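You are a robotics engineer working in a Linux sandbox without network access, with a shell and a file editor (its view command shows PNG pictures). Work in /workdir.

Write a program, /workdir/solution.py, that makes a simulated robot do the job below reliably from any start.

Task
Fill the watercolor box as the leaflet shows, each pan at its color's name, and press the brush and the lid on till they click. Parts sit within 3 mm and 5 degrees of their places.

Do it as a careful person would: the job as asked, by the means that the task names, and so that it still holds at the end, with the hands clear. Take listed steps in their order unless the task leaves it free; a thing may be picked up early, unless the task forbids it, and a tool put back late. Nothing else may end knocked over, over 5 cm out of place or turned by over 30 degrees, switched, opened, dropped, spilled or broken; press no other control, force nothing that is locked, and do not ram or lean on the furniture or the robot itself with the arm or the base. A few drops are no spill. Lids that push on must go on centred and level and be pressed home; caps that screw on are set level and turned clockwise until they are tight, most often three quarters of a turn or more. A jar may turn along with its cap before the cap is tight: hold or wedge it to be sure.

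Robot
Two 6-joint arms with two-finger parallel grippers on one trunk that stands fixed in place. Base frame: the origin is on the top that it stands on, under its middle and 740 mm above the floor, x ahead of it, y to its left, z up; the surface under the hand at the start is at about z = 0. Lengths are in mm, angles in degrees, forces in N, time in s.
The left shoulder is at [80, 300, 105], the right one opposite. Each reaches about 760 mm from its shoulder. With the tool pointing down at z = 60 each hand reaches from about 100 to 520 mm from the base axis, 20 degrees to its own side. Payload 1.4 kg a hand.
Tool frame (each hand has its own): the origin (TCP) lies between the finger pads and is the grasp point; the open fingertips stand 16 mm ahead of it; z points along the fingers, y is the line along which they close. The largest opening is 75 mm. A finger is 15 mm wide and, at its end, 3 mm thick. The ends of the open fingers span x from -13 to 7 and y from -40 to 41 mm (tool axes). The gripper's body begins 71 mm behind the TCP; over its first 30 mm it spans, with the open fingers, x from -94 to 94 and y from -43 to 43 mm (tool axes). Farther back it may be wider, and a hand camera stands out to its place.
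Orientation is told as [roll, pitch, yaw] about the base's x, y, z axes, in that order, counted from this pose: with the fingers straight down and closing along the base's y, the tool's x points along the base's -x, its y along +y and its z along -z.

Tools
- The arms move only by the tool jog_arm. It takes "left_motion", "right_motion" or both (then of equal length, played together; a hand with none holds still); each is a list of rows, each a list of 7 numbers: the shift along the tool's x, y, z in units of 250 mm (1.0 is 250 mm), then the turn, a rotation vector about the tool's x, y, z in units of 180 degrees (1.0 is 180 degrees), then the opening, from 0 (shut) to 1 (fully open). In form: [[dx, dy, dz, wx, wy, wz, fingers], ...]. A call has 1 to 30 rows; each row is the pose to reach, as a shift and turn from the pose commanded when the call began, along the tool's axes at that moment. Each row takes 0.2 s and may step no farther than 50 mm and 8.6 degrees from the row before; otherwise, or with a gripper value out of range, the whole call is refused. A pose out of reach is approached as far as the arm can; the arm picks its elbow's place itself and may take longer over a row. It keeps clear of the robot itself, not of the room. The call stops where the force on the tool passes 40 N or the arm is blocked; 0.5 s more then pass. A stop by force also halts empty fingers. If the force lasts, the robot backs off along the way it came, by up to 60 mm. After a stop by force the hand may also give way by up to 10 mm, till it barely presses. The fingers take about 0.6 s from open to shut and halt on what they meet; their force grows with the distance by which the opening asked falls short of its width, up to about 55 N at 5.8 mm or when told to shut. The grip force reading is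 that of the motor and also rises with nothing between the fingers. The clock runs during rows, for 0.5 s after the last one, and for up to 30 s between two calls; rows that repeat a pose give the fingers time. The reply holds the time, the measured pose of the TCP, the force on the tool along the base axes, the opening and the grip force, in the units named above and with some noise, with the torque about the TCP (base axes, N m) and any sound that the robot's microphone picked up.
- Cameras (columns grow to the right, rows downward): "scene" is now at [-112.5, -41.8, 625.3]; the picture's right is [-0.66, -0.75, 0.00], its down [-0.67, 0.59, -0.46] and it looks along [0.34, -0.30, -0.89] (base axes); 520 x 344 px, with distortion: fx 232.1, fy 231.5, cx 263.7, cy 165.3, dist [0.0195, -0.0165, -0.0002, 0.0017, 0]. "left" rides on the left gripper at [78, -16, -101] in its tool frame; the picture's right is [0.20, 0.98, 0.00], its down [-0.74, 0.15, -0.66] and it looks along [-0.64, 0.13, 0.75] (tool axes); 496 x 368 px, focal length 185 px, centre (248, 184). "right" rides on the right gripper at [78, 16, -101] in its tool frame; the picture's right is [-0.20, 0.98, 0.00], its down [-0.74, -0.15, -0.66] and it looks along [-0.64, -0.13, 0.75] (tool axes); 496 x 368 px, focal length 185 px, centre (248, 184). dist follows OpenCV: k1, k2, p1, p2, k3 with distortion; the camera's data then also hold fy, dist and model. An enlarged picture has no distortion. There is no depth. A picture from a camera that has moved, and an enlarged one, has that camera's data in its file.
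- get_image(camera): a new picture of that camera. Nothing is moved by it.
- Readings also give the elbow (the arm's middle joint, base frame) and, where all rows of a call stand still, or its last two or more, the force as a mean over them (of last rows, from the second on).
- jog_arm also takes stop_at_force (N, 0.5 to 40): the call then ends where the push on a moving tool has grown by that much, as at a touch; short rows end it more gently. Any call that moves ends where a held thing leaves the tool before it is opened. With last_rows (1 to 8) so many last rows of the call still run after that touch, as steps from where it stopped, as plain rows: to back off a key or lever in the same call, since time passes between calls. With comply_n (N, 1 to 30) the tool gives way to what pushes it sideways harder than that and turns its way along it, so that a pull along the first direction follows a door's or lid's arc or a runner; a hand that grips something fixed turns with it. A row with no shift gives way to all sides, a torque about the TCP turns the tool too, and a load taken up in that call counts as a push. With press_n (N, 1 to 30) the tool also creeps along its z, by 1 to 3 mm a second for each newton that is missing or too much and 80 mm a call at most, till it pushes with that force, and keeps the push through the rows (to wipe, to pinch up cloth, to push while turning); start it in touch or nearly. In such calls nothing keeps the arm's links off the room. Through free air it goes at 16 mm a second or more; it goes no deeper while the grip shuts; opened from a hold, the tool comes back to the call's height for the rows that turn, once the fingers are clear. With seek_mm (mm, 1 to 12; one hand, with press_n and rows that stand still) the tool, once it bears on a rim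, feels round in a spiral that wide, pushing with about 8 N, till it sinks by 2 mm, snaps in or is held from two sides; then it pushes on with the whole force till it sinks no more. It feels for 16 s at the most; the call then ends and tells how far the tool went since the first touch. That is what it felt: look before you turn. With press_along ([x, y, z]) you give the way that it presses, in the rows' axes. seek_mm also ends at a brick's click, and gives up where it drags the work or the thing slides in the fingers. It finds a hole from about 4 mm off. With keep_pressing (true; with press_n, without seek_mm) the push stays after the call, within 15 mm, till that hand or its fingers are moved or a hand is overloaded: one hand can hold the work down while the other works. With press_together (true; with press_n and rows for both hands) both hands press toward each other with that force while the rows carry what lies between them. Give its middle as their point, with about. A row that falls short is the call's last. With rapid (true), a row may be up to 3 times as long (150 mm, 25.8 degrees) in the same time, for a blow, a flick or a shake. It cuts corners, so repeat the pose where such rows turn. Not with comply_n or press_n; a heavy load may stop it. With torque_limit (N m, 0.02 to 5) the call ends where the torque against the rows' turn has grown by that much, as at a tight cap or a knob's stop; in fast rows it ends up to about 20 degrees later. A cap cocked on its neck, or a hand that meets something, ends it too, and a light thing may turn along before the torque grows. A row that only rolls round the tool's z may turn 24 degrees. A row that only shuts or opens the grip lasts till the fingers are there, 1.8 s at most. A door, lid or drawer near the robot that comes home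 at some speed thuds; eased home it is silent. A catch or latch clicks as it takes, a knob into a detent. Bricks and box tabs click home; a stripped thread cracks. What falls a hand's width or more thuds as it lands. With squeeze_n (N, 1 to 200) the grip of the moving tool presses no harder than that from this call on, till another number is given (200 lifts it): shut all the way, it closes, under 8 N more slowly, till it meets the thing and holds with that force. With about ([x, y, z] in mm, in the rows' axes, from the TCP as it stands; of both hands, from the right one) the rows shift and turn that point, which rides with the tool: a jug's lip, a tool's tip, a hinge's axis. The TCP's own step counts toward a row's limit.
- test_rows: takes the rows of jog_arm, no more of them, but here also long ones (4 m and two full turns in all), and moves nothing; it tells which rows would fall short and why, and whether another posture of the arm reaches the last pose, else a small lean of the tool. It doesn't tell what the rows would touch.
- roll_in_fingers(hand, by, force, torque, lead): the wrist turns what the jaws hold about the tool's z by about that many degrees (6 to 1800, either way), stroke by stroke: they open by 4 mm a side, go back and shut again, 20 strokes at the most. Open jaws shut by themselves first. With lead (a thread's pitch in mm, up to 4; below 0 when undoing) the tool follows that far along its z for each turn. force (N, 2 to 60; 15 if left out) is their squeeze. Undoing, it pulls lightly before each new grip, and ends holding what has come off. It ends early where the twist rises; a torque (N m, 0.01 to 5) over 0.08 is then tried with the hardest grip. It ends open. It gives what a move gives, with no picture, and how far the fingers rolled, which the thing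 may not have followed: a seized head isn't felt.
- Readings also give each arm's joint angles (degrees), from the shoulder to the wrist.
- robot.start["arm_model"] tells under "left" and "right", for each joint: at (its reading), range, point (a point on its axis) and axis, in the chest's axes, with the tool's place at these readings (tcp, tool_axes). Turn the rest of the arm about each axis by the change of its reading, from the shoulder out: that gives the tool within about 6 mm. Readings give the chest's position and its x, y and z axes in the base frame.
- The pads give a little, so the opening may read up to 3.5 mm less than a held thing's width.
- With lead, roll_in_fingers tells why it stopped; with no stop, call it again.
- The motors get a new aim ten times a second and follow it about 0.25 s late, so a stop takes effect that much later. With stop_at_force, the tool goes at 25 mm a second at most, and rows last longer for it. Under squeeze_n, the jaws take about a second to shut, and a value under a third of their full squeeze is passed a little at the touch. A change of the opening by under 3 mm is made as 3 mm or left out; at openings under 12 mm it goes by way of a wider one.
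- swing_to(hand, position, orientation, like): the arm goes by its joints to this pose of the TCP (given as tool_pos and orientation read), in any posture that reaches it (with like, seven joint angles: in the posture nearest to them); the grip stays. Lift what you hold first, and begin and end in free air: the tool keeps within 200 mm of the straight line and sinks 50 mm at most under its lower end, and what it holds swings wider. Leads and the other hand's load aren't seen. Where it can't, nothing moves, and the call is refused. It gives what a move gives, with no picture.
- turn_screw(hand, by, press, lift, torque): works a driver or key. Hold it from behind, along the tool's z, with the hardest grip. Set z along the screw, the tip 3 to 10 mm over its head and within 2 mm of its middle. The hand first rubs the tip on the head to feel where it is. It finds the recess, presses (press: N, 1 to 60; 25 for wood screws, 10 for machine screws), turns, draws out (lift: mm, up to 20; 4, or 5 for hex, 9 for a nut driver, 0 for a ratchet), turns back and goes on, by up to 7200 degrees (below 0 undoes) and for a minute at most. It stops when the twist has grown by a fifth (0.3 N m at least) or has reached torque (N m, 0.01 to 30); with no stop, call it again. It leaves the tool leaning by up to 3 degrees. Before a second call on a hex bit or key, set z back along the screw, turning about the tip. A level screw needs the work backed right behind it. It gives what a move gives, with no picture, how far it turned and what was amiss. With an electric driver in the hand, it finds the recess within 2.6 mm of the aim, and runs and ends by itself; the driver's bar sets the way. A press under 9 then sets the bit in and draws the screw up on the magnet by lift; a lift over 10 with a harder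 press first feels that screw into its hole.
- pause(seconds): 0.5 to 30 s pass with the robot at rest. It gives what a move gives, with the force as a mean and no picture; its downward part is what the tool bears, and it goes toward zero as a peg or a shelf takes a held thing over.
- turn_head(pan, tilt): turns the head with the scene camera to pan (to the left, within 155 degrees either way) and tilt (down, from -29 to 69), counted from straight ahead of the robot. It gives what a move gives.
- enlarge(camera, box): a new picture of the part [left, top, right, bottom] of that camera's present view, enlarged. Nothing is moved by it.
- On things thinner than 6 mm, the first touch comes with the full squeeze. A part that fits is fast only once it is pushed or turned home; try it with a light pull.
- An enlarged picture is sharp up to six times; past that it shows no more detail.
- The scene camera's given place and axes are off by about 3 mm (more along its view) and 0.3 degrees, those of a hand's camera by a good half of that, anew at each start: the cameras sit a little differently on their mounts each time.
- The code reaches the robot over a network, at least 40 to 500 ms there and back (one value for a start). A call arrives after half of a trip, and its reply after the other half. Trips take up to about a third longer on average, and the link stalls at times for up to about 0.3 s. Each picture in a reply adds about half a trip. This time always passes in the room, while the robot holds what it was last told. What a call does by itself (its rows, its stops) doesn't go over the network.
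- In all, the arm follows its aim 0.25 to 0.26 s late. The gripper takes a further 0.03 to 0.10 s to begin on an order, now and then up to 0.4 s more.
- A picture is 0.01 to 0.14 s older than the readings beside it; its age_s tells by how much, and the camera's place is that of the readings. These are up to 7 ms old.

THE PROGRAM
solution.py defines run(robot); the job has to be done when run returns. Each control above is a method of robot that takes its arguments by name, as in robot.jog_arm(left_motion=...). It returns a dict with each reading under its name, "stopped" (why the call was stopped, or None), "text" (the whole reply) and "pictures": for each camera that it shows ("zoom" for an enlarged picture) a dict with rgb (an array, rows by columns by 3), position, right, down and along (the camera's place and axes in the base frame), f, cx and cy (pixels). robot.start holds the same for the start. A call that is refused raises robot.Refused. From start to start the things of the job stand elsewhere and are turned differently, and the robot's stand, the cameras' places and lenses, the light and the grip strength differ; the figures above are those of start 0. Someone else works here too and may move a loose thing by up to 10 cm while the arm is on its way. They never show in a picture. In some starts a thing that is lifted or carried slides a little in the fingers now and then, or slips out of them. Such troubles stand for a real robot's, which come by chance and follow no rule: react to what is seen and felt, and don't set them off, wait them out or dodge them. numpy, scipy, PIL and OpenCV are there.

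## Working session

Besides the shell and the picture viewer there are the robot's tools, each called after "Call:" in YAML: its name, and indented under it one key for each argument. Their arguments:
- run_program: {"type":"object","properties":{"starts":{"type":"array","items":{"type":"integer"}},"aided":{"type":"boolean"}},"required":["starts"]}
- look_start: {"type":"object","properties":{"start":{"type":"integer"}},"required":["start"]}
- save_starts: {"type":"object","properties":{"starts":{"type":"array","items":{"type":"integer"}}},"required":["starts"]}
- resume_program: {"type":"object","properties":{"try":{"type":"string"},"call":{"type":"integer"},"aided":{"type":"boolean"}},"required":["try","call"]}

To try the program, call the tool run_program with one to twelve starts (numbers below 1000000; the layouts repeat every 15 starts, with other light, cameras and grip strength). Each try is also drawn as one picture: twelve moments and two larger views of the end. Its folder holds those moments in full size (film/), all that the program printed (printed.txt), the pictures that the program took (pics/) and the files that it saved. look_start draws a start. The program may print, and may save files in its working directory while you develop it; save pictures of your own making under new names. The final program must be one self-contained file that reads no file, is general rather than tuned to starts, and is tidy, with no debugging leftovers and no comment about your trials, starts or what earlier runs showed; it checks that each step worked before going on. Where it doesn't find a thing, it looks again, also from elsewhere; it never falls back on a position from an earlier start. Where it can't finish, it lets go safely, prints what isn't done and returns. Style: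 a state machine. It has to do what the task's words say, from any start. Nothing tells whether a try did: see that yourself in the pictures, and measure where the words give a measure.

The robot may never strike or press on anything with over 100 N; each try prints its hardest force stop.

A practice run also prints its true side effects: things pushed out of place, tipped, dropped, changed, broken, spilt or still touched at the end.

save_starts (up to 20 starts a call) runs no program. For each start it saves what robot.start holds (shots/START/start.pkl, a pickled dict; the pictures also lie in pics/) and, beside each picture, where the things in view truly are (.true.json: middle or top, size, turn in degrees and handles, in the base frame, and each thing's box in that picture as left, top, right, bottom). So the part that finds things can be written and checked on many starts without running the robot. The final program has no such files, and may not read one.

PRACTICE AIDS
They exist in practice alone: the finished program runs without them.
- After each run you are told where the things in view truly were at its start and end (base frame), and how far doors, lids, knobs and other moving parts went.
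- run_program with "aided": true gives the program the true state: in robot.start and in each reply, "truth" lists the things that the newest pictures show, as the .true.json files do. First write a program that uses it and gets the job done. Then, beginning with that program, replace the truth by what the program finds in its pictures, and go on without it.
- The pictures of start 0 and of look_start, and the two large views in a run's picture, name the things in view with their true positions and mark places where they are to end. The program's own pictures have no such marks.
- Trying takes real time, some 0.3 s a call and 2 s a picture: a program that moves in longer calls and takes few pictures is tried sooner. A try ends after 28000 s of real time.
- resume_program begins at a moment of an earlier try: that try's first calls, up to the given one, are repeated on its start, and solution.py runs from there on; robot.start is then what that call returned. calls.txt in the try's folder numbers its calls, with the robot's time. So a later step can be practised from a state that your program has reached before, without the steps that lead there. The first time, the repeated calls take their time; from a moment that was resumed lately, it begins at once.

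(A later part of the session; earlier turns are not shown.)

Call:
run_program:
  starts: [0,4,2,3,5,9,6,7]
  aided: true

```text
start 0: the program ran to its end; ended at 462 s after 266 calls; force stops 0; side effects: none; picture: runs/011_start0/film.png
truly, at the start (base frame, mm): watercolor tray middle [293.0, -309.0, 14.0], turned -90.0 degrees; yellow paint pan middle [185.0, 10.0, 7.0], turned -116.0 degrees; orange paint pan middle [109.0, -27.0, 7.0], turned -58.0 degrees; red paint pan middle [260.0, -6.0, 7.0], turned 47.0 degrees; pink paint pan middle [267.0, 71.0, 7.0], turned 133.0 degrees; purple paint pan middle [109.0, 43.0, 7.0], turned 160.0 degrees; blue paint pan middle [439.0, -116.0, 7.0], turned -81.0 degrees; teal paint pan middle [318.0, -84.0, 7.0], turned -160.0 degrees; green paint pan middle [189.0, -204.0, 7.0], turned 171.0 degrees; brown paint pan middle [224.0, -95.0, 7.0], turned 74.0 degrees; black paint pan middle [372.0, -134.0, 7.0], turned -128.0 degrees; amber vial middle [147.0, -271.0, 15.0], turned 74.0 degrees; steel water cup middle [432.0, -270.0, 14.0], turned -76.0 degrees; square mixing dish middle [419.0, 50.0, 9.0], turned -57.0 degrees; travel brush middle [430.0, -419.0, 17.0], turned -75.0 degrees; clear lid middle [208.0, -689.0, 30.0], turned 37.0 degrees
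truly, at the end (base frame, mm): watercolor tray middle [293.0, -309.0, 14.0], turned -90.0 degrees; yellow paint pan middle [324.0, -207.0, 15.0], turned -90.0 degrees; orange paint pan middle [65.0, -115.0, 7.0], turned -60.0 degrees; red paint pan middle [260.0, -6.0, 7.0], turned 47.0 degrees; pink paint pan middle [267.0, 71.0, 7.0], turned 133.0 degrees; purple paint pan middle [109.0, 43.0, 7.0], turned 160.0 degrees; blue paint pan middle [439.0, -116.0, 7.0], turned -81.0 degrees; teal paint pan middle [318.0, -84.0, 7.0], turned -160.0 degrees; green paint pan middle [189.0, -204.0, 7.0], turned 171.0 degrees; brown paint pan middle [224.0, -95.0, 7.0], turned 74.0 degrees; black paint pan middle [372.0, -134.0, 7.0], turned -128.0 degrees; amber vial middle [147.0, -271.0, 15.0], turned 74.0 degrees; steel water cup middle [324.0, -408.0, 22.0], turned -104.0 degrees; square mixing dish middle [263.0, -405.0, 17.0], turned -90.0 degrees; travel brush middle [430.0, -419.0, 17.0], turned -75.0 degrees; clear lid middle [208.0, -689.0, 30.0], turned 37.0 degrees
2 -1.37 -1.34 -0.34  0.02] tool [-0.96 -1.57 27.09]
TRY cup A 315 [-0.9 -0.3  0.6] None 0.70 [-2.9 -1.3  0.6 -0.8  0.4 -0. ] F [-2.  -0.2  5.1] z 7.0 [293.0, -309.0] -90.0
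TRY cup B 225 [-0.5  0.8  0.1] None 0.67 [-0.3  0.3  3.8 -0.8  1.4  0.1] F [-0.8  3.5 13.4] z 10.0 [293.0, -309.0] -90.0
TRY cup C 315 [ 0.5 -0.7  0.1] None 0.71 [-3.7 -1.9  0.8 -0.7  0.3 -0. ] F [-2.8 -0.1  3.7] z 7.0 [293.0, -309.0] -90.0
TRY cup P 225 [0. 0. 0.] None 0.67 [-0.4 -0.2  3.4 -0.4  0.2  0. ] F [ 3.3  0.9 11. ] z 10.0 [293.0, -309.0] -90.0
 held 0.69 [ 0.18  0.04 -0.04 -0.05 -0.44 -0.3 ] tool [-1.15 -1.53 27.12]
TRY cup A 135 [0. 0. 0.] None 0.68 [-1.4 -0.   3.3  0.1  1.3  0.4] F [ 4.5  2.9 10.4] z 10.0 [293.0, -309.0] -90.0
TRY cup A 135 [0. 0. 0.] None 0.70 [-1.7 -0.2  3.   0.3  1.3  0.4] F [ 3.   2.8 12.9] z 9.0 [293.0, -309.0] -90.0
TRY cup A 135 [0. 0. 0.] None 0.70 [-0.8  0.2  3.3  0.1  1.2  0.6] F [2.9 1.4 8.8] z 10.0 [293.0, -309.0] -90.0
 end [8.0, 36.0] 0 [293.0, -309.0, 14.0] -90.0
real 702

start 4: the program ran to its end; ended at 614 s after 393 calls; force stops 0; side effects: none; picture: runs/011_start4/film.png
truly, at the start (base frame, mm): watercolor tray middle [503.0, -43.0, 14.0], turned 3.0 degrees; yellow paint pan middle [261.0, 21.0, 7.0], turned 17.0 degrees; orange paint pan middle [255.0, -67.0, 7.0], turned -18.0 degrees; red paint pan middle [92.0, 121.0, 7.0], turned -107.0 degrees; pink paint pan middle [166.0, 50.0, 7.0], turned 99.0 degrees; purple paint pan middle [213.0, -175.0, 7.0], turned 117.0 degrees; blue paint pan middle [377.0, 112.0, 7.0], turned -41.0 degrees; teal paint pan middle [298.0, 92.0, 7.0], turned 89.0 degrees; green paint pan middle [321.0, -53.0, 7.0], turned -34.0 degrees; brown paint pan middle [334.0, -215.0, 7.0], turned -112.0 degrees; black paint pan middle [316.0, 41.0, 7.0], turned -18.0 degrees; amber vial middle [285.0, 137.0, 15.0], turned 15.0 degrees; steel water cup middle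 [420.0, -163.0, 14.0], turned -75.0 degrees; square mixing dish middle [105.0, -48.0, 9.0], turned 77.0 degrees; travel brush middle [605.0, 118.0, 17.0], turned -29.0 degrees; clear lid middle [785.0, -20.0, 30.0], turned 83.0 degrees
truly, at the end (base frame, mm): watercolor tray middle [504.0, -42.0, 14.0], turned 3.0 degrees; yellow paint pan middle [401.0, -15.0, 15.0], turned 3.0 degrees; orange paint pan middle [430.0, -14.0, 15.0], turned 3.0 degrees; red paint pan middle [92.0, 121.0, 7.0], turned -107.0 degrees; pink paint pan middle [166.0, 50.0, 7.0], turned 99.0 degrees; purple paint pan middle [213.0, -175.0, 7.0], turned 117.0 degrees; blue paint pan middle [377.0, 112.0, 7.0], turned -41.0 degrees; teal paint pan middle [298.0, 92.0, 7.0], turned 89.0 degrees; green paint pan middle [321.0, -53.0, 7.0], turned -34.0 degrees; brown paint pan middle [334.0, -215.0, 7.0], turned -112.0 degrees; black paint pan middle [316.0, 41.0, 7.0], turned -18.0 degrees; amber vial middle [556.0, -4.0, 23.0], turned -12.0 degrees; steel water cup middle [601.0, -5.0, 26.0], turned -54.0 degrees; square mixing dish middle [601.0, -63.0, 20.0], turned 4.0 degrees; travel brush middle [605.0, 118.0, 17.0], turned -29.0 degrees; clear lid middle [785.0, -20.0, 30.0], turned 83.0 degrees

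 held 0.68 [-0.59  0.09  0.06  0.12  0.46 -0.12] tool [10.78 -0.03 27.72]
TRY cup A 225 [ 0.5 -0.4 -0.4] None 0.75 [ 1.2 -5.3  5.6 -0.1 -1.  -0.7] F [-9.8 -4.2  0.7] z 14.0 [504.0, -42.0] 3.0
TRY cup B 135 [ 0.7 -0.7 -0.7] None 0.78 [ 0.6  0.9  1.6 -0.5 -0.4 -0. ] F [-0.7 -0.4  2.8] z 10.0 [504.0, -42.0] 3.0
TRY cup C 135 [-0.9  0.6  0.4] None 0.79 [-0.2  6.   5.8 -0.1 -0.9  0.4] F [-6.2 -2.9  1.4] z 14.0 [504.0, -42.0] 3.0
TRY cup P 315 [0. 0. 0.] None 0.75 [ 0.7 -0.4  1.8  0.1 -0.4  0.3] F [3.9 2.6 3.2] z 10.0 [504.0, -42.0] 3.0
 held 0.65 [-0.39  0.11  0.06  0.07  0.11  0.22] tool [11.05  0.08 27.44]
TRY cup A 135 [0. 0. 0.] None 0.59 [ 1.9  0.4  2.8 -0.7 -0.4 -0.3] F [0.3 0.5 3.3] z 14.0 [504.0, -42.0] 3.0
TRY cup A 135 [0. 0. 0.] None 0.77 [ 1.   0.9  1.4 -0.5 -0.4  0. ] F [-8.5 -3.7 -0.2] z 10.0 [504.0, -42.0] 3.0
TRY cup A 135 [0. 0. 0.] None 0.58 [ 3.9  2.1  2.9 -0.8 -0.5 -0.3] F [-2.9 -0.9  2.2] z 14.0 [504.0, -42.0] 3.0
 end [6.0, 46.0] 14 [504.0, -42.0, 14.0] 3.0
real 945

start 2: the program crashed; ended at 34 s after 20 calls; force stops 0; side effects: none; picture: runs/011_start2/film.png
truly, at the start (base frame, mm): watercolor tray middle [485.0, -132.0, 14.0], turned -109.0 degrees; yellow paint pan middle [235.0, -24.0, 7.0], turned -7.0 degrees; orange paint pan middle [328.0, -46.0, 7.0], turned 171.0 degrees; red paint pan middle [123.0, -8.0, 7.0], turned -13.0 degrees; pink paint pan middle [208.0, 88.0, 7.0], turned 2.0 degrees; purple paint pan middle [89.0, -90.0, 7.0], turned -86.0 degrees; blue paint pan middle [436.0, 77.0, 7.0], turned -9.0 degrees; teal paint pan middle [338.0, 113.0, 7.0], turned -14.0 degrees; green paint pan middle [338.0, 41.0, 7.0], turned -179.0 degrees; brown paint pan middle [282.0, -152.0, 7.0], turned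 -16.0 degrees; black paint pan middle [183.0, -22.0, 7.0], turned -10.0 degrees; amber vial middle [199.0, 209.0, 15.0], turned -163.0 degrees; steel water cup middle [435.0, 134.0, 14.0], turned 83.0 degrees; square mixing dish middle [250.0, 278.0, 9.0], turned 98.0 degrees; travel brush middle [566.0, 114.0, 17.0], turned 23.0 degrees; clear lid middle [796.0, -121.0, 30.0], turned 50.0 degrees
truly, at the end (base frame, mm): watercolor tray middle [485.0, -132.0, 14.0], turned -109.0 degrees; yellow paint pan middle [235.0, -24.0, 7.0], turned -7.0 degrees; orange paint pan middle [539.0, -73.0, 15.0], turned 71.0 degrees; red paint pan middle [123.0, -8.0, 7.0], turned -13.0 degrees; pink paint pan middle [208.0, 88.0, 7.0], turned 2.0 degrees; purple paint pan middle [89.0, -90.0, 7.0], turned -86.0 degrees; blue paint pan middle [436.0, 77.0, 7.0], turned -9.0 degrees; teal paint pan middle [338.0, 113.0, 7.0], turned -14.0 degrees; green paint pan middle [338.0, 41.0, 7.0], turned -179.0 degrees; brown paint pan middle [282.0, -152.0, 7.0], turned -16.0 degrees; black paint pan middle [183.0, -22.0, 7.0], turned -10.0 degrees; amber vial middle [199.0, 209.0, 15.0], turned -163.0 degrees; steel water cup middle [435.0, 134.0, 14.0], turned 83.0 degrees; square mixing dish middle [250.0, 278.0, 9.0], turned 98.0 degrees; travel brush middle [566.0, 114.0, 17.0], turned 23.0 degrees; clear lid middle [796.0, -121.0, 30.0], turned 50.0 degrees
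                                                                                                                                                                                                                                                                                                                                                                                                                                                                                                                                                                                                                                                                                                                                                                                                                                                                                                                                                                                                                                                                                                                                                                                                                                                                                                                                        
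Traceback (most recent call last):
  File "solution.py", line 1160, in stats
    r=arm.trace(e@T())
  File "solution.py", line 844, in trace
    raise Trouble(f"the {self.hand} arm does not reach there")
<run_path>.Trouble: the right arm does not reach there

During handling of the above exception, another exception occurred:

Traceback (most recent call last):
  File "solution.py", line 1235, in run
    if x in (293,503,284,485): stats(E,arm)
                               ~~~~~^^^^^^^
  File "solution.py", line 1167, in stats
    print('TROUBLE',repr(e)); arm.set_fingers(arm.width+5); arm.slide(arm.pose@shift(z=-40))
                                                            ~~~~~~~~~^^^^^^^^^^^^^^^^^^^^^^^
  File "solution.py", line 852, in slide
    return self.trace(rows, opening)
           ~~~~~~~~~~^^^^^^^^^^^^^^^
  File "solution.py", line 844, in trace
    raise Trouble(f"the {self.hand} arm does not reach there")
<run_path>.Trouble: the right arm does not reach there

start 3: the program ran to its end; ended at 137 s after 93 calls; force stops 0; side effects: none; picture: runs/011_start3/film.png
truly, at the start (base frame, mm): watercolor tray middle [239.0, -251.0, 14.0], turned -84.0 degrees; yellow paint pan middle [277.0, 25.0, 7.0], turned -158.0 degrees; orange paint pan middle [199.0, -62.0, 7.0], turned 176.0 degrees; red paint pan middle [385.0, 115.0, 7.0], turned 82.0 degrees; pink paint pan middle [109.0, 100.0, 7.0], turned -164.0 degrees; purple paint pan middle [171.0, 134.0, 7.0], turned -14.0 degrees; blue paint pan middle [435.0, -63.0, 7.0], turned -100.0 degrees; teal paint pan middle [336.0, -9.0, 7.0], turned -88.0 degrees; green paint pan middle [267.0, -58.0, 7.0], turned -100.0 degrees; brown paint pan middle [38.0, -114.0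, 7.0], turned 83.0 degrees; black paint pan middle [420.0, 2.0, 7.0], turned 151.0 degrees; amber vial middle [92.0, -52.0, 15.0], turned -75.0 degrees; steel water cup middle [414.0, -133.0, 14.0], turned 164.0 degrees; square mixing dish middle [483.0, 35.0, 9.0], turned 108.0 degrees; travel brush middle [404.0, -401.0, 17.0], turned -84.0 degrees; clear lid middle [253.0, -592.0, 30.0], turned 90.0 degrees
truly, at the end (base frame, mm): watercolor tray middle [239.0, -251.0, 14.0], turned -84.0 degrees; yellow paint pan middle [277.0, 25.0, 7.0], turned -158.0 degrees; orange paint pan middle [199.0, -62.0, 7.0], turned 176.0 degrees; red paint pan middle [385.0, 115.0, 7.0], turned 82.0 degrees; pink paint pan middle [109.0, 100.0, 7.0], turned -164.0 degrees; purple paint pan middle [171.0, 134.0, 7.0], turned -14.0 degrees; blue paint pan middle [435.0, -63.0, 7.0], turned -100.0 degrees; teal paint pan middle [336.0, -9.0, 7.0], turned -88.0 degrees; green paint pan middle [267.0, -58.0, 7.0], turned -100.0 degrees; brown paint pan middle [38.0, -114.0, 7.0], turned 83.0 degrees; black paint pan middle [420.0, 2.0, 7.0], turned 151.0 degrees; amber vial middle [92.0, -52.0, 15.0], turned -75.0 degrees; steel water cup middle [414.0, -133.0, 14.0], turned 164.0 degrees; square mixing dish middle [483.0, 35.0, 9.0], turned 108.0 degrees; travel brush middle [236.0, -220.0, 25.0], turned -84.0 degrees; clear lid middle [239.0, -251.0, 38.0], turned -84.0 degrees
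0.6]
  seek 0.69 [-2.38  3.96 -2.06 -0.03  1.16 -0.58] F [-2.7 -2.5  0.6] true [ 0.   0.  -0.2]
{'name': 'clear lid', 'centre': [239.0, -251.0, 38.0], 'size': [261.0, 141.0, 60.0], 'yaw': -84.0, 'tilt': 0, 'foot_top_z': [8.0, 68.0]}
['the right tool went since the first touch: [0.0, -0.2, -1.5]'] [ 2.   2.7 10.9]
  seek 0.69 [-1.51  4.06 -3.56  0.06  0.16 -0.74] F [ 2.   2.7 10.9] true [ 0.   0.  -0.2]
{'name': 'clear lid', 'centre': [239.0, -251.0, 38.0], 'size': [261.0, 141.0, 60.0], 'yaw': -84.0, 'tilt': 0, 'foot_top_z': [8.0, 68.0]}
['the right tool went since the first touch: [0.2, -0.1, -1.2]'] [-2.5 -2.1  7.8]
  seek 0.70 [-1.78  5.42 -4.69  1.5   0.29 -0.71] F [-2.5 -2.1  7.8] true [ 0.   0.  -0.2]
{'name': 'clear lid', 'centre': [239.0, -251.0, 38.0], 'size': [261.0, 141.0, 60.0], 'yaw': -84.0, 'tilt': 0, 'foot_top_z': [8.0, 68.0]}
{'name': 'clear lid', 'centre': [239.0, -251.0, 38.0], 'size': [261.0, 141.0, 60.0], 'yaw': -84.0, 'tilt': 0, 'foot_top_z': [8.0, 68.0]}
real 211

start 5: the program ran to its end; ended at 130 s after 91 calls; force stops 0; side effects: none; picture: runs/011_start5/film.png
truly, at the start (base frame, mm): watercolor tray middle [211.0, 64.0, 14.0], turned -158.0 degrees; yellow paint pan middle [339.0, 223.0, 7.0], turned -7.0 degrees; orange paint pan middle [218.0, 371.0, 7.0], turned 156.0 degrees; red paint pan middle [308.0, 387.0, 7.0], turned 105.0 degrees; pink paint pan middle [261.0, 457.0, 7.0], turned 29.0 degrees; blue paint pan middle [316.0, 323.0, 7.0], turned -86.0 degrees; teal paint pan middle [423.0, 301.0, 7.0], turned 67.0 degrees; green paint pan middle [270.0, 261.0, 7.0], turned -51.0 degrees; brown paint pan middle [127.0, 225.0, 7.0], turned -71.0 degrees; black paint pan middle [413.0, 368.0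, 7.0], turned -86.0 degrees; amber vial middle [468.0, 375.0, 15.0], turned 102.0 degrees; steel water cup middle [377.0, 487.0, 14.0], turned 119.0 degrees; square mixing dish middle [437.0, 168.0, 9.0], turned -157.0 degrees; travel brush middle [449.0, 35.0, 17.0], turned -92.0 degrees; clear lid middle [255.0, -251.0, 30.0], turned 86.0 degrees; wine can middle [510.0, -475.0, 48.0], turned 90.0 degrees
truly, at the end (base frame, mm): watercolor tray middle [208.0, 60.0, 14.0], turned -158.0 degrees; yellow paint pan middle [339.0, 223.0, 7.0], turned -7.0 degrees; orange paint pan middle [218.0, 371.0, 7.0], turned 156.0 degrees; red paint pan middle [308.0, 387.0, 7.0], turned 105.0 degrees; pink paint pan middle [261.0, 457.0, 7.0], turned 29.0 degrees; blue paint pan middle [316.0, 323.0, 7.0], turned -86.0 degrees; green paint pan middle [270.0, 261.0, 7.0], turned -51.0 degrees; brown paint pan middle [127.0, 225.0, 7.0], turned -71.0 degrees; travel brush middle [243.0, 74.0, 22.0], turned -158.0 degrees; clear lid middle [208.0, 60.0, 38.0], turned -158.0 degrees; brush rest middle [453.0, 35.0, 8.0], turned -91.0 degrees; leaflet middle [582.0, 102.0, 133.0], turned -90.0 degrees; wine can middle [510.0, -475.0, 48.0], turned 90.0 degrees
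-0.6 -4.6  6.5]
  seek 0.57 [-0.04  2.62 -2.63  0.75 -0.66  0.07] F [-0.6 -4.6  6.5] true [ 0.   0.  -0.2]
{'name': 'clear lid', 'centre': [211.0, 64.0, 38.0], 'size': [261.0, 141.0, 60.0], 'yaw': -158.0, 'tilt': 0, 'foot_top_z': [8.0, 68.0]}
['the left tool went since the first touch: [0.7, -1.4, -1.4]'] [1.7 4.9 3.5]
  seek 0.56 [ 0.67  4.12 -4.84  2.43 -1.31 -0.7 ] F [1.7 4.9 3.5] true [ 0.9 -0.4 -0.2]
{'name': 'clear lid', 'centre': [212.0, 63.0, 39.0], 'size': [261.0, 141.0, 60.0], 'yaw': -158.0, 'tilt': 1, 'foot_top_z': [8.0, 71.0]}
['the left tool went since the first touch: [-3.3, -2.4, -2.4]'] [ 2.  -1.4  5.1]
  seek 0.40 [-7.01 -1.71 -5.93 -2.32 -4.34 -0.94] F [ 2.  -1.4  5.1] true [ 0.   0.  -0.2]
{'name': 'clear lid', 'centre': [209.0, 60.0, 38.0], 'size': [261.0, 141.0, 60.0], 'yaw': -158.0, 'tilt': 0, 'foot_top_z': [8.0, 68.0]}
{'name': 'clear lid', 'centre': [208.0, 60.0, 38.0], 'size': [261.0, 141.0, 60.0], 'yaw': -158.0, 'tilt': 0, 'foot_top_z': [8.0, 68.0]}
real 202

start 9: the program ran to its end; ended at 121 s after 90 calls; force stops 0; side effects: none; picture: runs/011_start9/film.png
truly, at the start (base frame, mm): watercolor tray middle [210.0, -241.0, 14.0], turned -88.0 degrees; yellow paint pan middle [244.0, 15.0, 7.0], turned -124.0 degrees; orange paint pan middle [169.0, 24.0, 7.0], turned -56.0 degrees; red paint pan middle [435.0, 24.0, 7.0], turned -122.0 degrees; pink paint pan middle [249.0, 74.0, 7.0], turned -44.0 degrees; purple paint pan middle [145.0, 89.0, 7.0], turned -150.0 degrees; blue paint pan middle [283.0, -70.0, 7.0], turned -2.0 degrees; teal paint pan middle [351.0, -123.0, 7.0], turned 132.0 degrees; green paint pan middle [215.0, -53.0, 7.0], turned 173.0 degrees; brown paint pan middle [79.0, -165.0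, 7.0], turned -25.0 degrees; black paint pan middle [332.0, -41.0, 7.0], turned -67.0 degrees; amber vial middle [353.0, -325.0, 15.0], turned 171.0 degrees; steel water cup middle [43.0, -94.0, 14.0], turned 170.0 degrees; square mixing dish middle [251.0, 169.0, 9.0], turned -1.0 degrees; travel brush middle [398.0, -221.0, 17.0], turned -87.0 degrees; clear lid middle [309.0, -590.0, 30.0], turned 179.0 degrees
truly, at the end (base frame, mm): watercolor tray middle [210.0, -241.0, 14.0], turned -88.0 degrees; yellow paint pan middle [244.0, 15.0, 7.0], turned -124.0 degrees; orange paint pan middle [169.0, 24.0, 7.0], turned -56.0 degrees; red paint pan middle [435.0, 24.0, 7.0], turned -122.0 degrees; pink paint pan middle [249.0, 74.0, 7.0], turned -44.0 degrees; purple paint pan middle [145.0, 89.0, 7.0], turned -150.0 degrees; blue paint pan middle [283.0, -70.0, 7.0], turned -2.0 degrees; teal paint pan middle [351.0, -123.0, 7.0], turned 132.0 degrees; green paint pan middle [215.0, -53.0, 7.0], turned 173.0 degrees; brown paint pan middle [79.0, -165.0, 7.0], turned -25.0 degrees; black paint pan middle [332.0, -41.0, 7.0], turned -67.0 degrees; amber vial middle [353.0, -325.0, 15.0], turned 171.0 degrees; steel water cup middle [43.0, -94.0, 14.0], turned 170.0 degrees; square mixing dish middle [251.0, 169.0, 9.0], turned -1.0 degrees; travel brush middle [209.0, -205.0, 23.0], turned -88.0 degrees; clear lid middle [210.0, -241.0, 38.0], turned -88.0 degrees
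 -1.1  0.3]
  seek 0.69 [-0.6  -1.37 -2.8  -0.6  -0.19 -0.1 ] F [-3.1 -1.1  0.3] true [ 0.   0.  -0.2]
{'name': 'clear lid', 'centre': [210.0, -241.0, 38.0], 'size': [261.0, 141.0, 60.0], 'yaw': -88.0, 'tilt': 0, 'foot_top_z': [8.0, 68.0]}
['the right tool went since the first touch: [-1.3, 0.1, -0.4]'] [ 5.8 -6.8  6.5]
  seek 0.70 [-2.28 -3.11 -4.14 -2.43  1.61 -0.72] F [ 5.8 -6.8  6.5] true [ 0.   1.  -0.2]
{'name': 'clear lid', 'centre': [209.0, -241.0, 39.0], 'size': [261.0, 141.0, 60.0], 'yaw': -88.0, 'tilt': 1, 'foot_top_z': [8.0, 70.0]}
['the right tool went since the first touch: [1.3, 0.5, -1.7]'] [3.1 7.7 5.9]
  seek 0.72 [-3.57 -1.86 -4.86 -1.12  3.24 -0.39] F [3.1 7.7 5.9] true [ 0.   0.  -0.2]
{'name': 'clear lid', 'centre': [210.0, -241.0, 38.0], 'size': [261.0, 141.0, 60.0], 'yaw': -88.0, 'tilt': 0, 'foot_top_z': [8.0, 68.0]}
{'name': 'clear lid', 'centre': [210.0, -241.0, 38.0], 'size': [261.0, 141.0, 60.0], 'yaw': -88.0, 'tilt': 0, 'foot_top_z': [8.0, 68.0]}
real 193

start 6: the program ran to its end; ended at 68 s after 43 calls; force stops 0; side effects: none; picture: runs/011_start6/film.png
truly, at the start (base frame, mm): watercolor tray middle [508.0, -145.0, 14.0], turned 74.0 degrees; yellow paint pan middle [254.0, 7.0, 7.0], turned -137.0 degrees; orange paint pan middle [243.0, -83.0, 7.0], turned -20.0 degrees; red paint pan middle [167.0, 90.0, 7.0], turned 95.0 degrees; pink paint pan middle [92.0, 24.0, 7.0], turned 81.0 degrees; purple paint pan middle [242.0, -137.0, 7.0], turned 76.0 degrees; blue paint pan middle [343.0, 133.0, 7.0], turned -59.0 degrees; teal paint pan middle [340.0, 66.0, 7.0], turned -6.0 degrees; green paint pan middle [346.0, -34.0, 7.0], turned -20.0 degrees; brown paint pan middle [317.0, -138.0, 7.0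], turned -63.0 degrees; black paint pan middle [193.0, 17.0, 7.0], turned 10.0 degrees; amber vial middle [182.0, -144.0, 15.0], turned -66.0 degrees; steel water cup middle [409.0, 110.0, 14.0], turned -33.0 degrees; square mixing dish middle [239.0, 149.0, 9.0], turned 10.0 degrees; travel brush middle [534.0, 63.0, 17.0], turned 1.0 degrees; clear lid middle [785.0, -134.0, 30.0], turned -142.0 degrees
truly, at the end (base frame, mm): watercolor tray middle [508.0, -150.0, 14.0], turned 73.0 degrees; yellow paint pan middle [254.0, 7.0, 7.0], turned -137.0 degrees; orange paint pan middle [243.0, -83.0, 7.0], turned -20.0 degrees; red paint pan middle [167.0, 90.0, 7.0], turned 95.0 degrees; pink paint pan middle [92.0, 24.0, 7.0], turned 81.0 degrees; purple paint pan middle [242.0, -137.0, 7.0], turned 76.0 degrees; blue paint pan middle [343.0, 133.0, 7.0], turned -59.0 degrees; teal paint pan middle [340.0, 66.0, 7.0], turned -6.0 degrees; green paint pan middle [346.0, -34.0, 7.0], turned -20.0 degrees; brown paint pan middle [317.0, -138.0, 7.0], turned -63.0 degrees; black paint pan middle [193.0, 17.0, 7.0], turned 10.0 degrees; amber vial middle [182.0, -144.0, 15.0], turned -66.0 degrees; steel water cup middle [409.0, 110.0, 14.0], turned -33.0 degrees; square mixing dish middle [239.0, 149.0, 9.0], turned 10.0 degrees; travel brush middle [534.0, 63.0, 17.0], turned 1.0 degrees; clear lid middle [782.0, -134.0, 30.0], turned -143.0 degrees
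tips True [-0.43 -0.5   1.44]
tips True [ 0.8   2.17 -1.06]
drag (30, 90) [ 652.72 -163.26   55.86]
8 7.4 [-6.  -2.6 -1.1]
2 2.6 [1.8 1.1 1.3]
-2 -1.7 [ 8.6  2.2 -0.3]
-3 -2.9 [8.9 2.9 0.5]
[] [ 6.2  1.3 -0.2] [-42.51  12.28  -0.7 ]
lid moved [0. 0. 0.] 0.0
drag (30, 90) [ 652.72 -163.26   55.86]
8 7.1 [-5.3 -1.4 -1.5]
2 -0.5 [5.  0.8 1. ]
-2 -0.7 [7.1 2.4 0.8]
-6 -3.7 [-3.9 -1.9 -0.1]
[] [5.3 1.5 0.2] [-42.01  12.03  -5.01]
lid moved [-3.  0.  0.] -1.0
[1.8 0.  8. ]
[] [-2.4  5.2  7.5]
tray moved [ 0. -5.  0.]
real 94

start 7: the program ran to its end; ended at 69 s after 38 calls; force stops 0; side effects: none; picture: runs/011_start7/film.png
truly, at the start (base frame, mm): watercolor tray middle [523.0, -121.0, 14.0], turned 143.0 degrees; yellow paint pan middle [376.0, 64.0, 7.0], turned 63.0 degrees; orange paint pan middle [234.0, -151.0, 7.0], turned -157.0 degrees; red paint pan middle [167.0, 48.0, 7.0], turned -19.0 degrees; pink paint pan middle [103.0, -20.0, 7.0], turned -11.0 degrees; purple paint pan middle [179.0, -262.0, 7.0], turned -75.0 degrees; blue paint pan middle [347.0, 121.0, 7.0], turned 167.0 degrees; teal paint pan middle [219.0, 57.0, 7.0], turned -28.0 degrees; green paint pan middle [313.0, 46.0, 7.0], turned -6.0 degrees; brown paint pan middle [341.0, -29.0, 7.0], turned 95.0 degrees; black paint pan middle [208.0, -20.0, 7.0], turned -34.0 degrees; amber vial middle [273.0, -14.0, 15.0], turned -178.0 degrees; steel water cup middle [464.0, 87.0, 14.0], turned 91.0 degrees; square mixing dish middle [267.0, 239.0, 9.0], turned -10.0 degrees; travel brush middle [576.0, 102.0, 17.0], turned -30.0 degrees; clear lid middle [776.0, 21.0, 30.0], turned 86.0 degrees
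truly, at the end (base frame, mm): watercolor tray middle [523.0, -121.0, 14.0], turned 143.0 degrees; yellow paint pan middle [376.0, 64.0, 7.0], turned 63.0 degrees; orange paint pan middle [234.0, -151.0, 7.0], turned -157.0 degrees; red paint pan middle [167.0, 48.0, 7.0], turned -19.0 degrees; pink paint pan middle [103.0, -20.0, 7.0], turned -11.0 degrees; purple paint pan middle [179.0, -262.0, 7.0], turned -75.0 degrees; blue paint pan middle [347.0, 121.0, 7.0], turned 167.0 degrees; teal paint pan middle [219.0, 57.0, 7.0], turned -28.0 degrees; green paint pan middle [313.0, 46.0, 7.0], turned -6.0 degrees; brown paint pan middle [341.0, -29.0, 7.0], turned 95.0 degrees; black paint pan middle [208.0, -20.0, 7.0], turned -34.0 degrees; amber vial middle [273.0, -14.0, 15.0], turned -178.0 degrees; steel water cup middle [464.0, 87.0, 14.0], turned 91.0 degrees; square mixing dish middle [267.0, 239.0, 9.0], turned -10.0 degrees; travel brush middle [576.0, 102.0, 17.0], turned -30.0 degrees; clear lid middle [775.0, 21.0, 30.0], turned 85.0 degrees
tips True [ 2.33 -0.27 -1.62]
tips True [ 0.66 -0.21  1.86]
drag (50, 90) [701.44 -93.64  52.28]
8 8.4 [-0.5 -0.6  1.2]
2 0.8 [2.5 0.7 0.6]
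-2 -1.6 [2.5 0.5 0.6]
-3 -3.5 [-3.1 -1.5 -0.1]
[] [ 3.4  2.6 -0.2] [-43.37  10.85  -0.96]
lid moved [0. 0. 0.] 0.0
drag (50, 90) [701.44 -93.64  52.28]
8 8.8 [8.  3.5 1. ]
2 2.0 [3.2 1.  0.8]
-2 -2.0 [ 0.2 -0.7  0.1]
-6 -6.3 [-3.7 -1.3  0.1]
[] [ 5.9  2.5 -0.8] [-42.99   8.22  -3.17]
lid moved [-1.  0.  0.] -1.0
real 89
```

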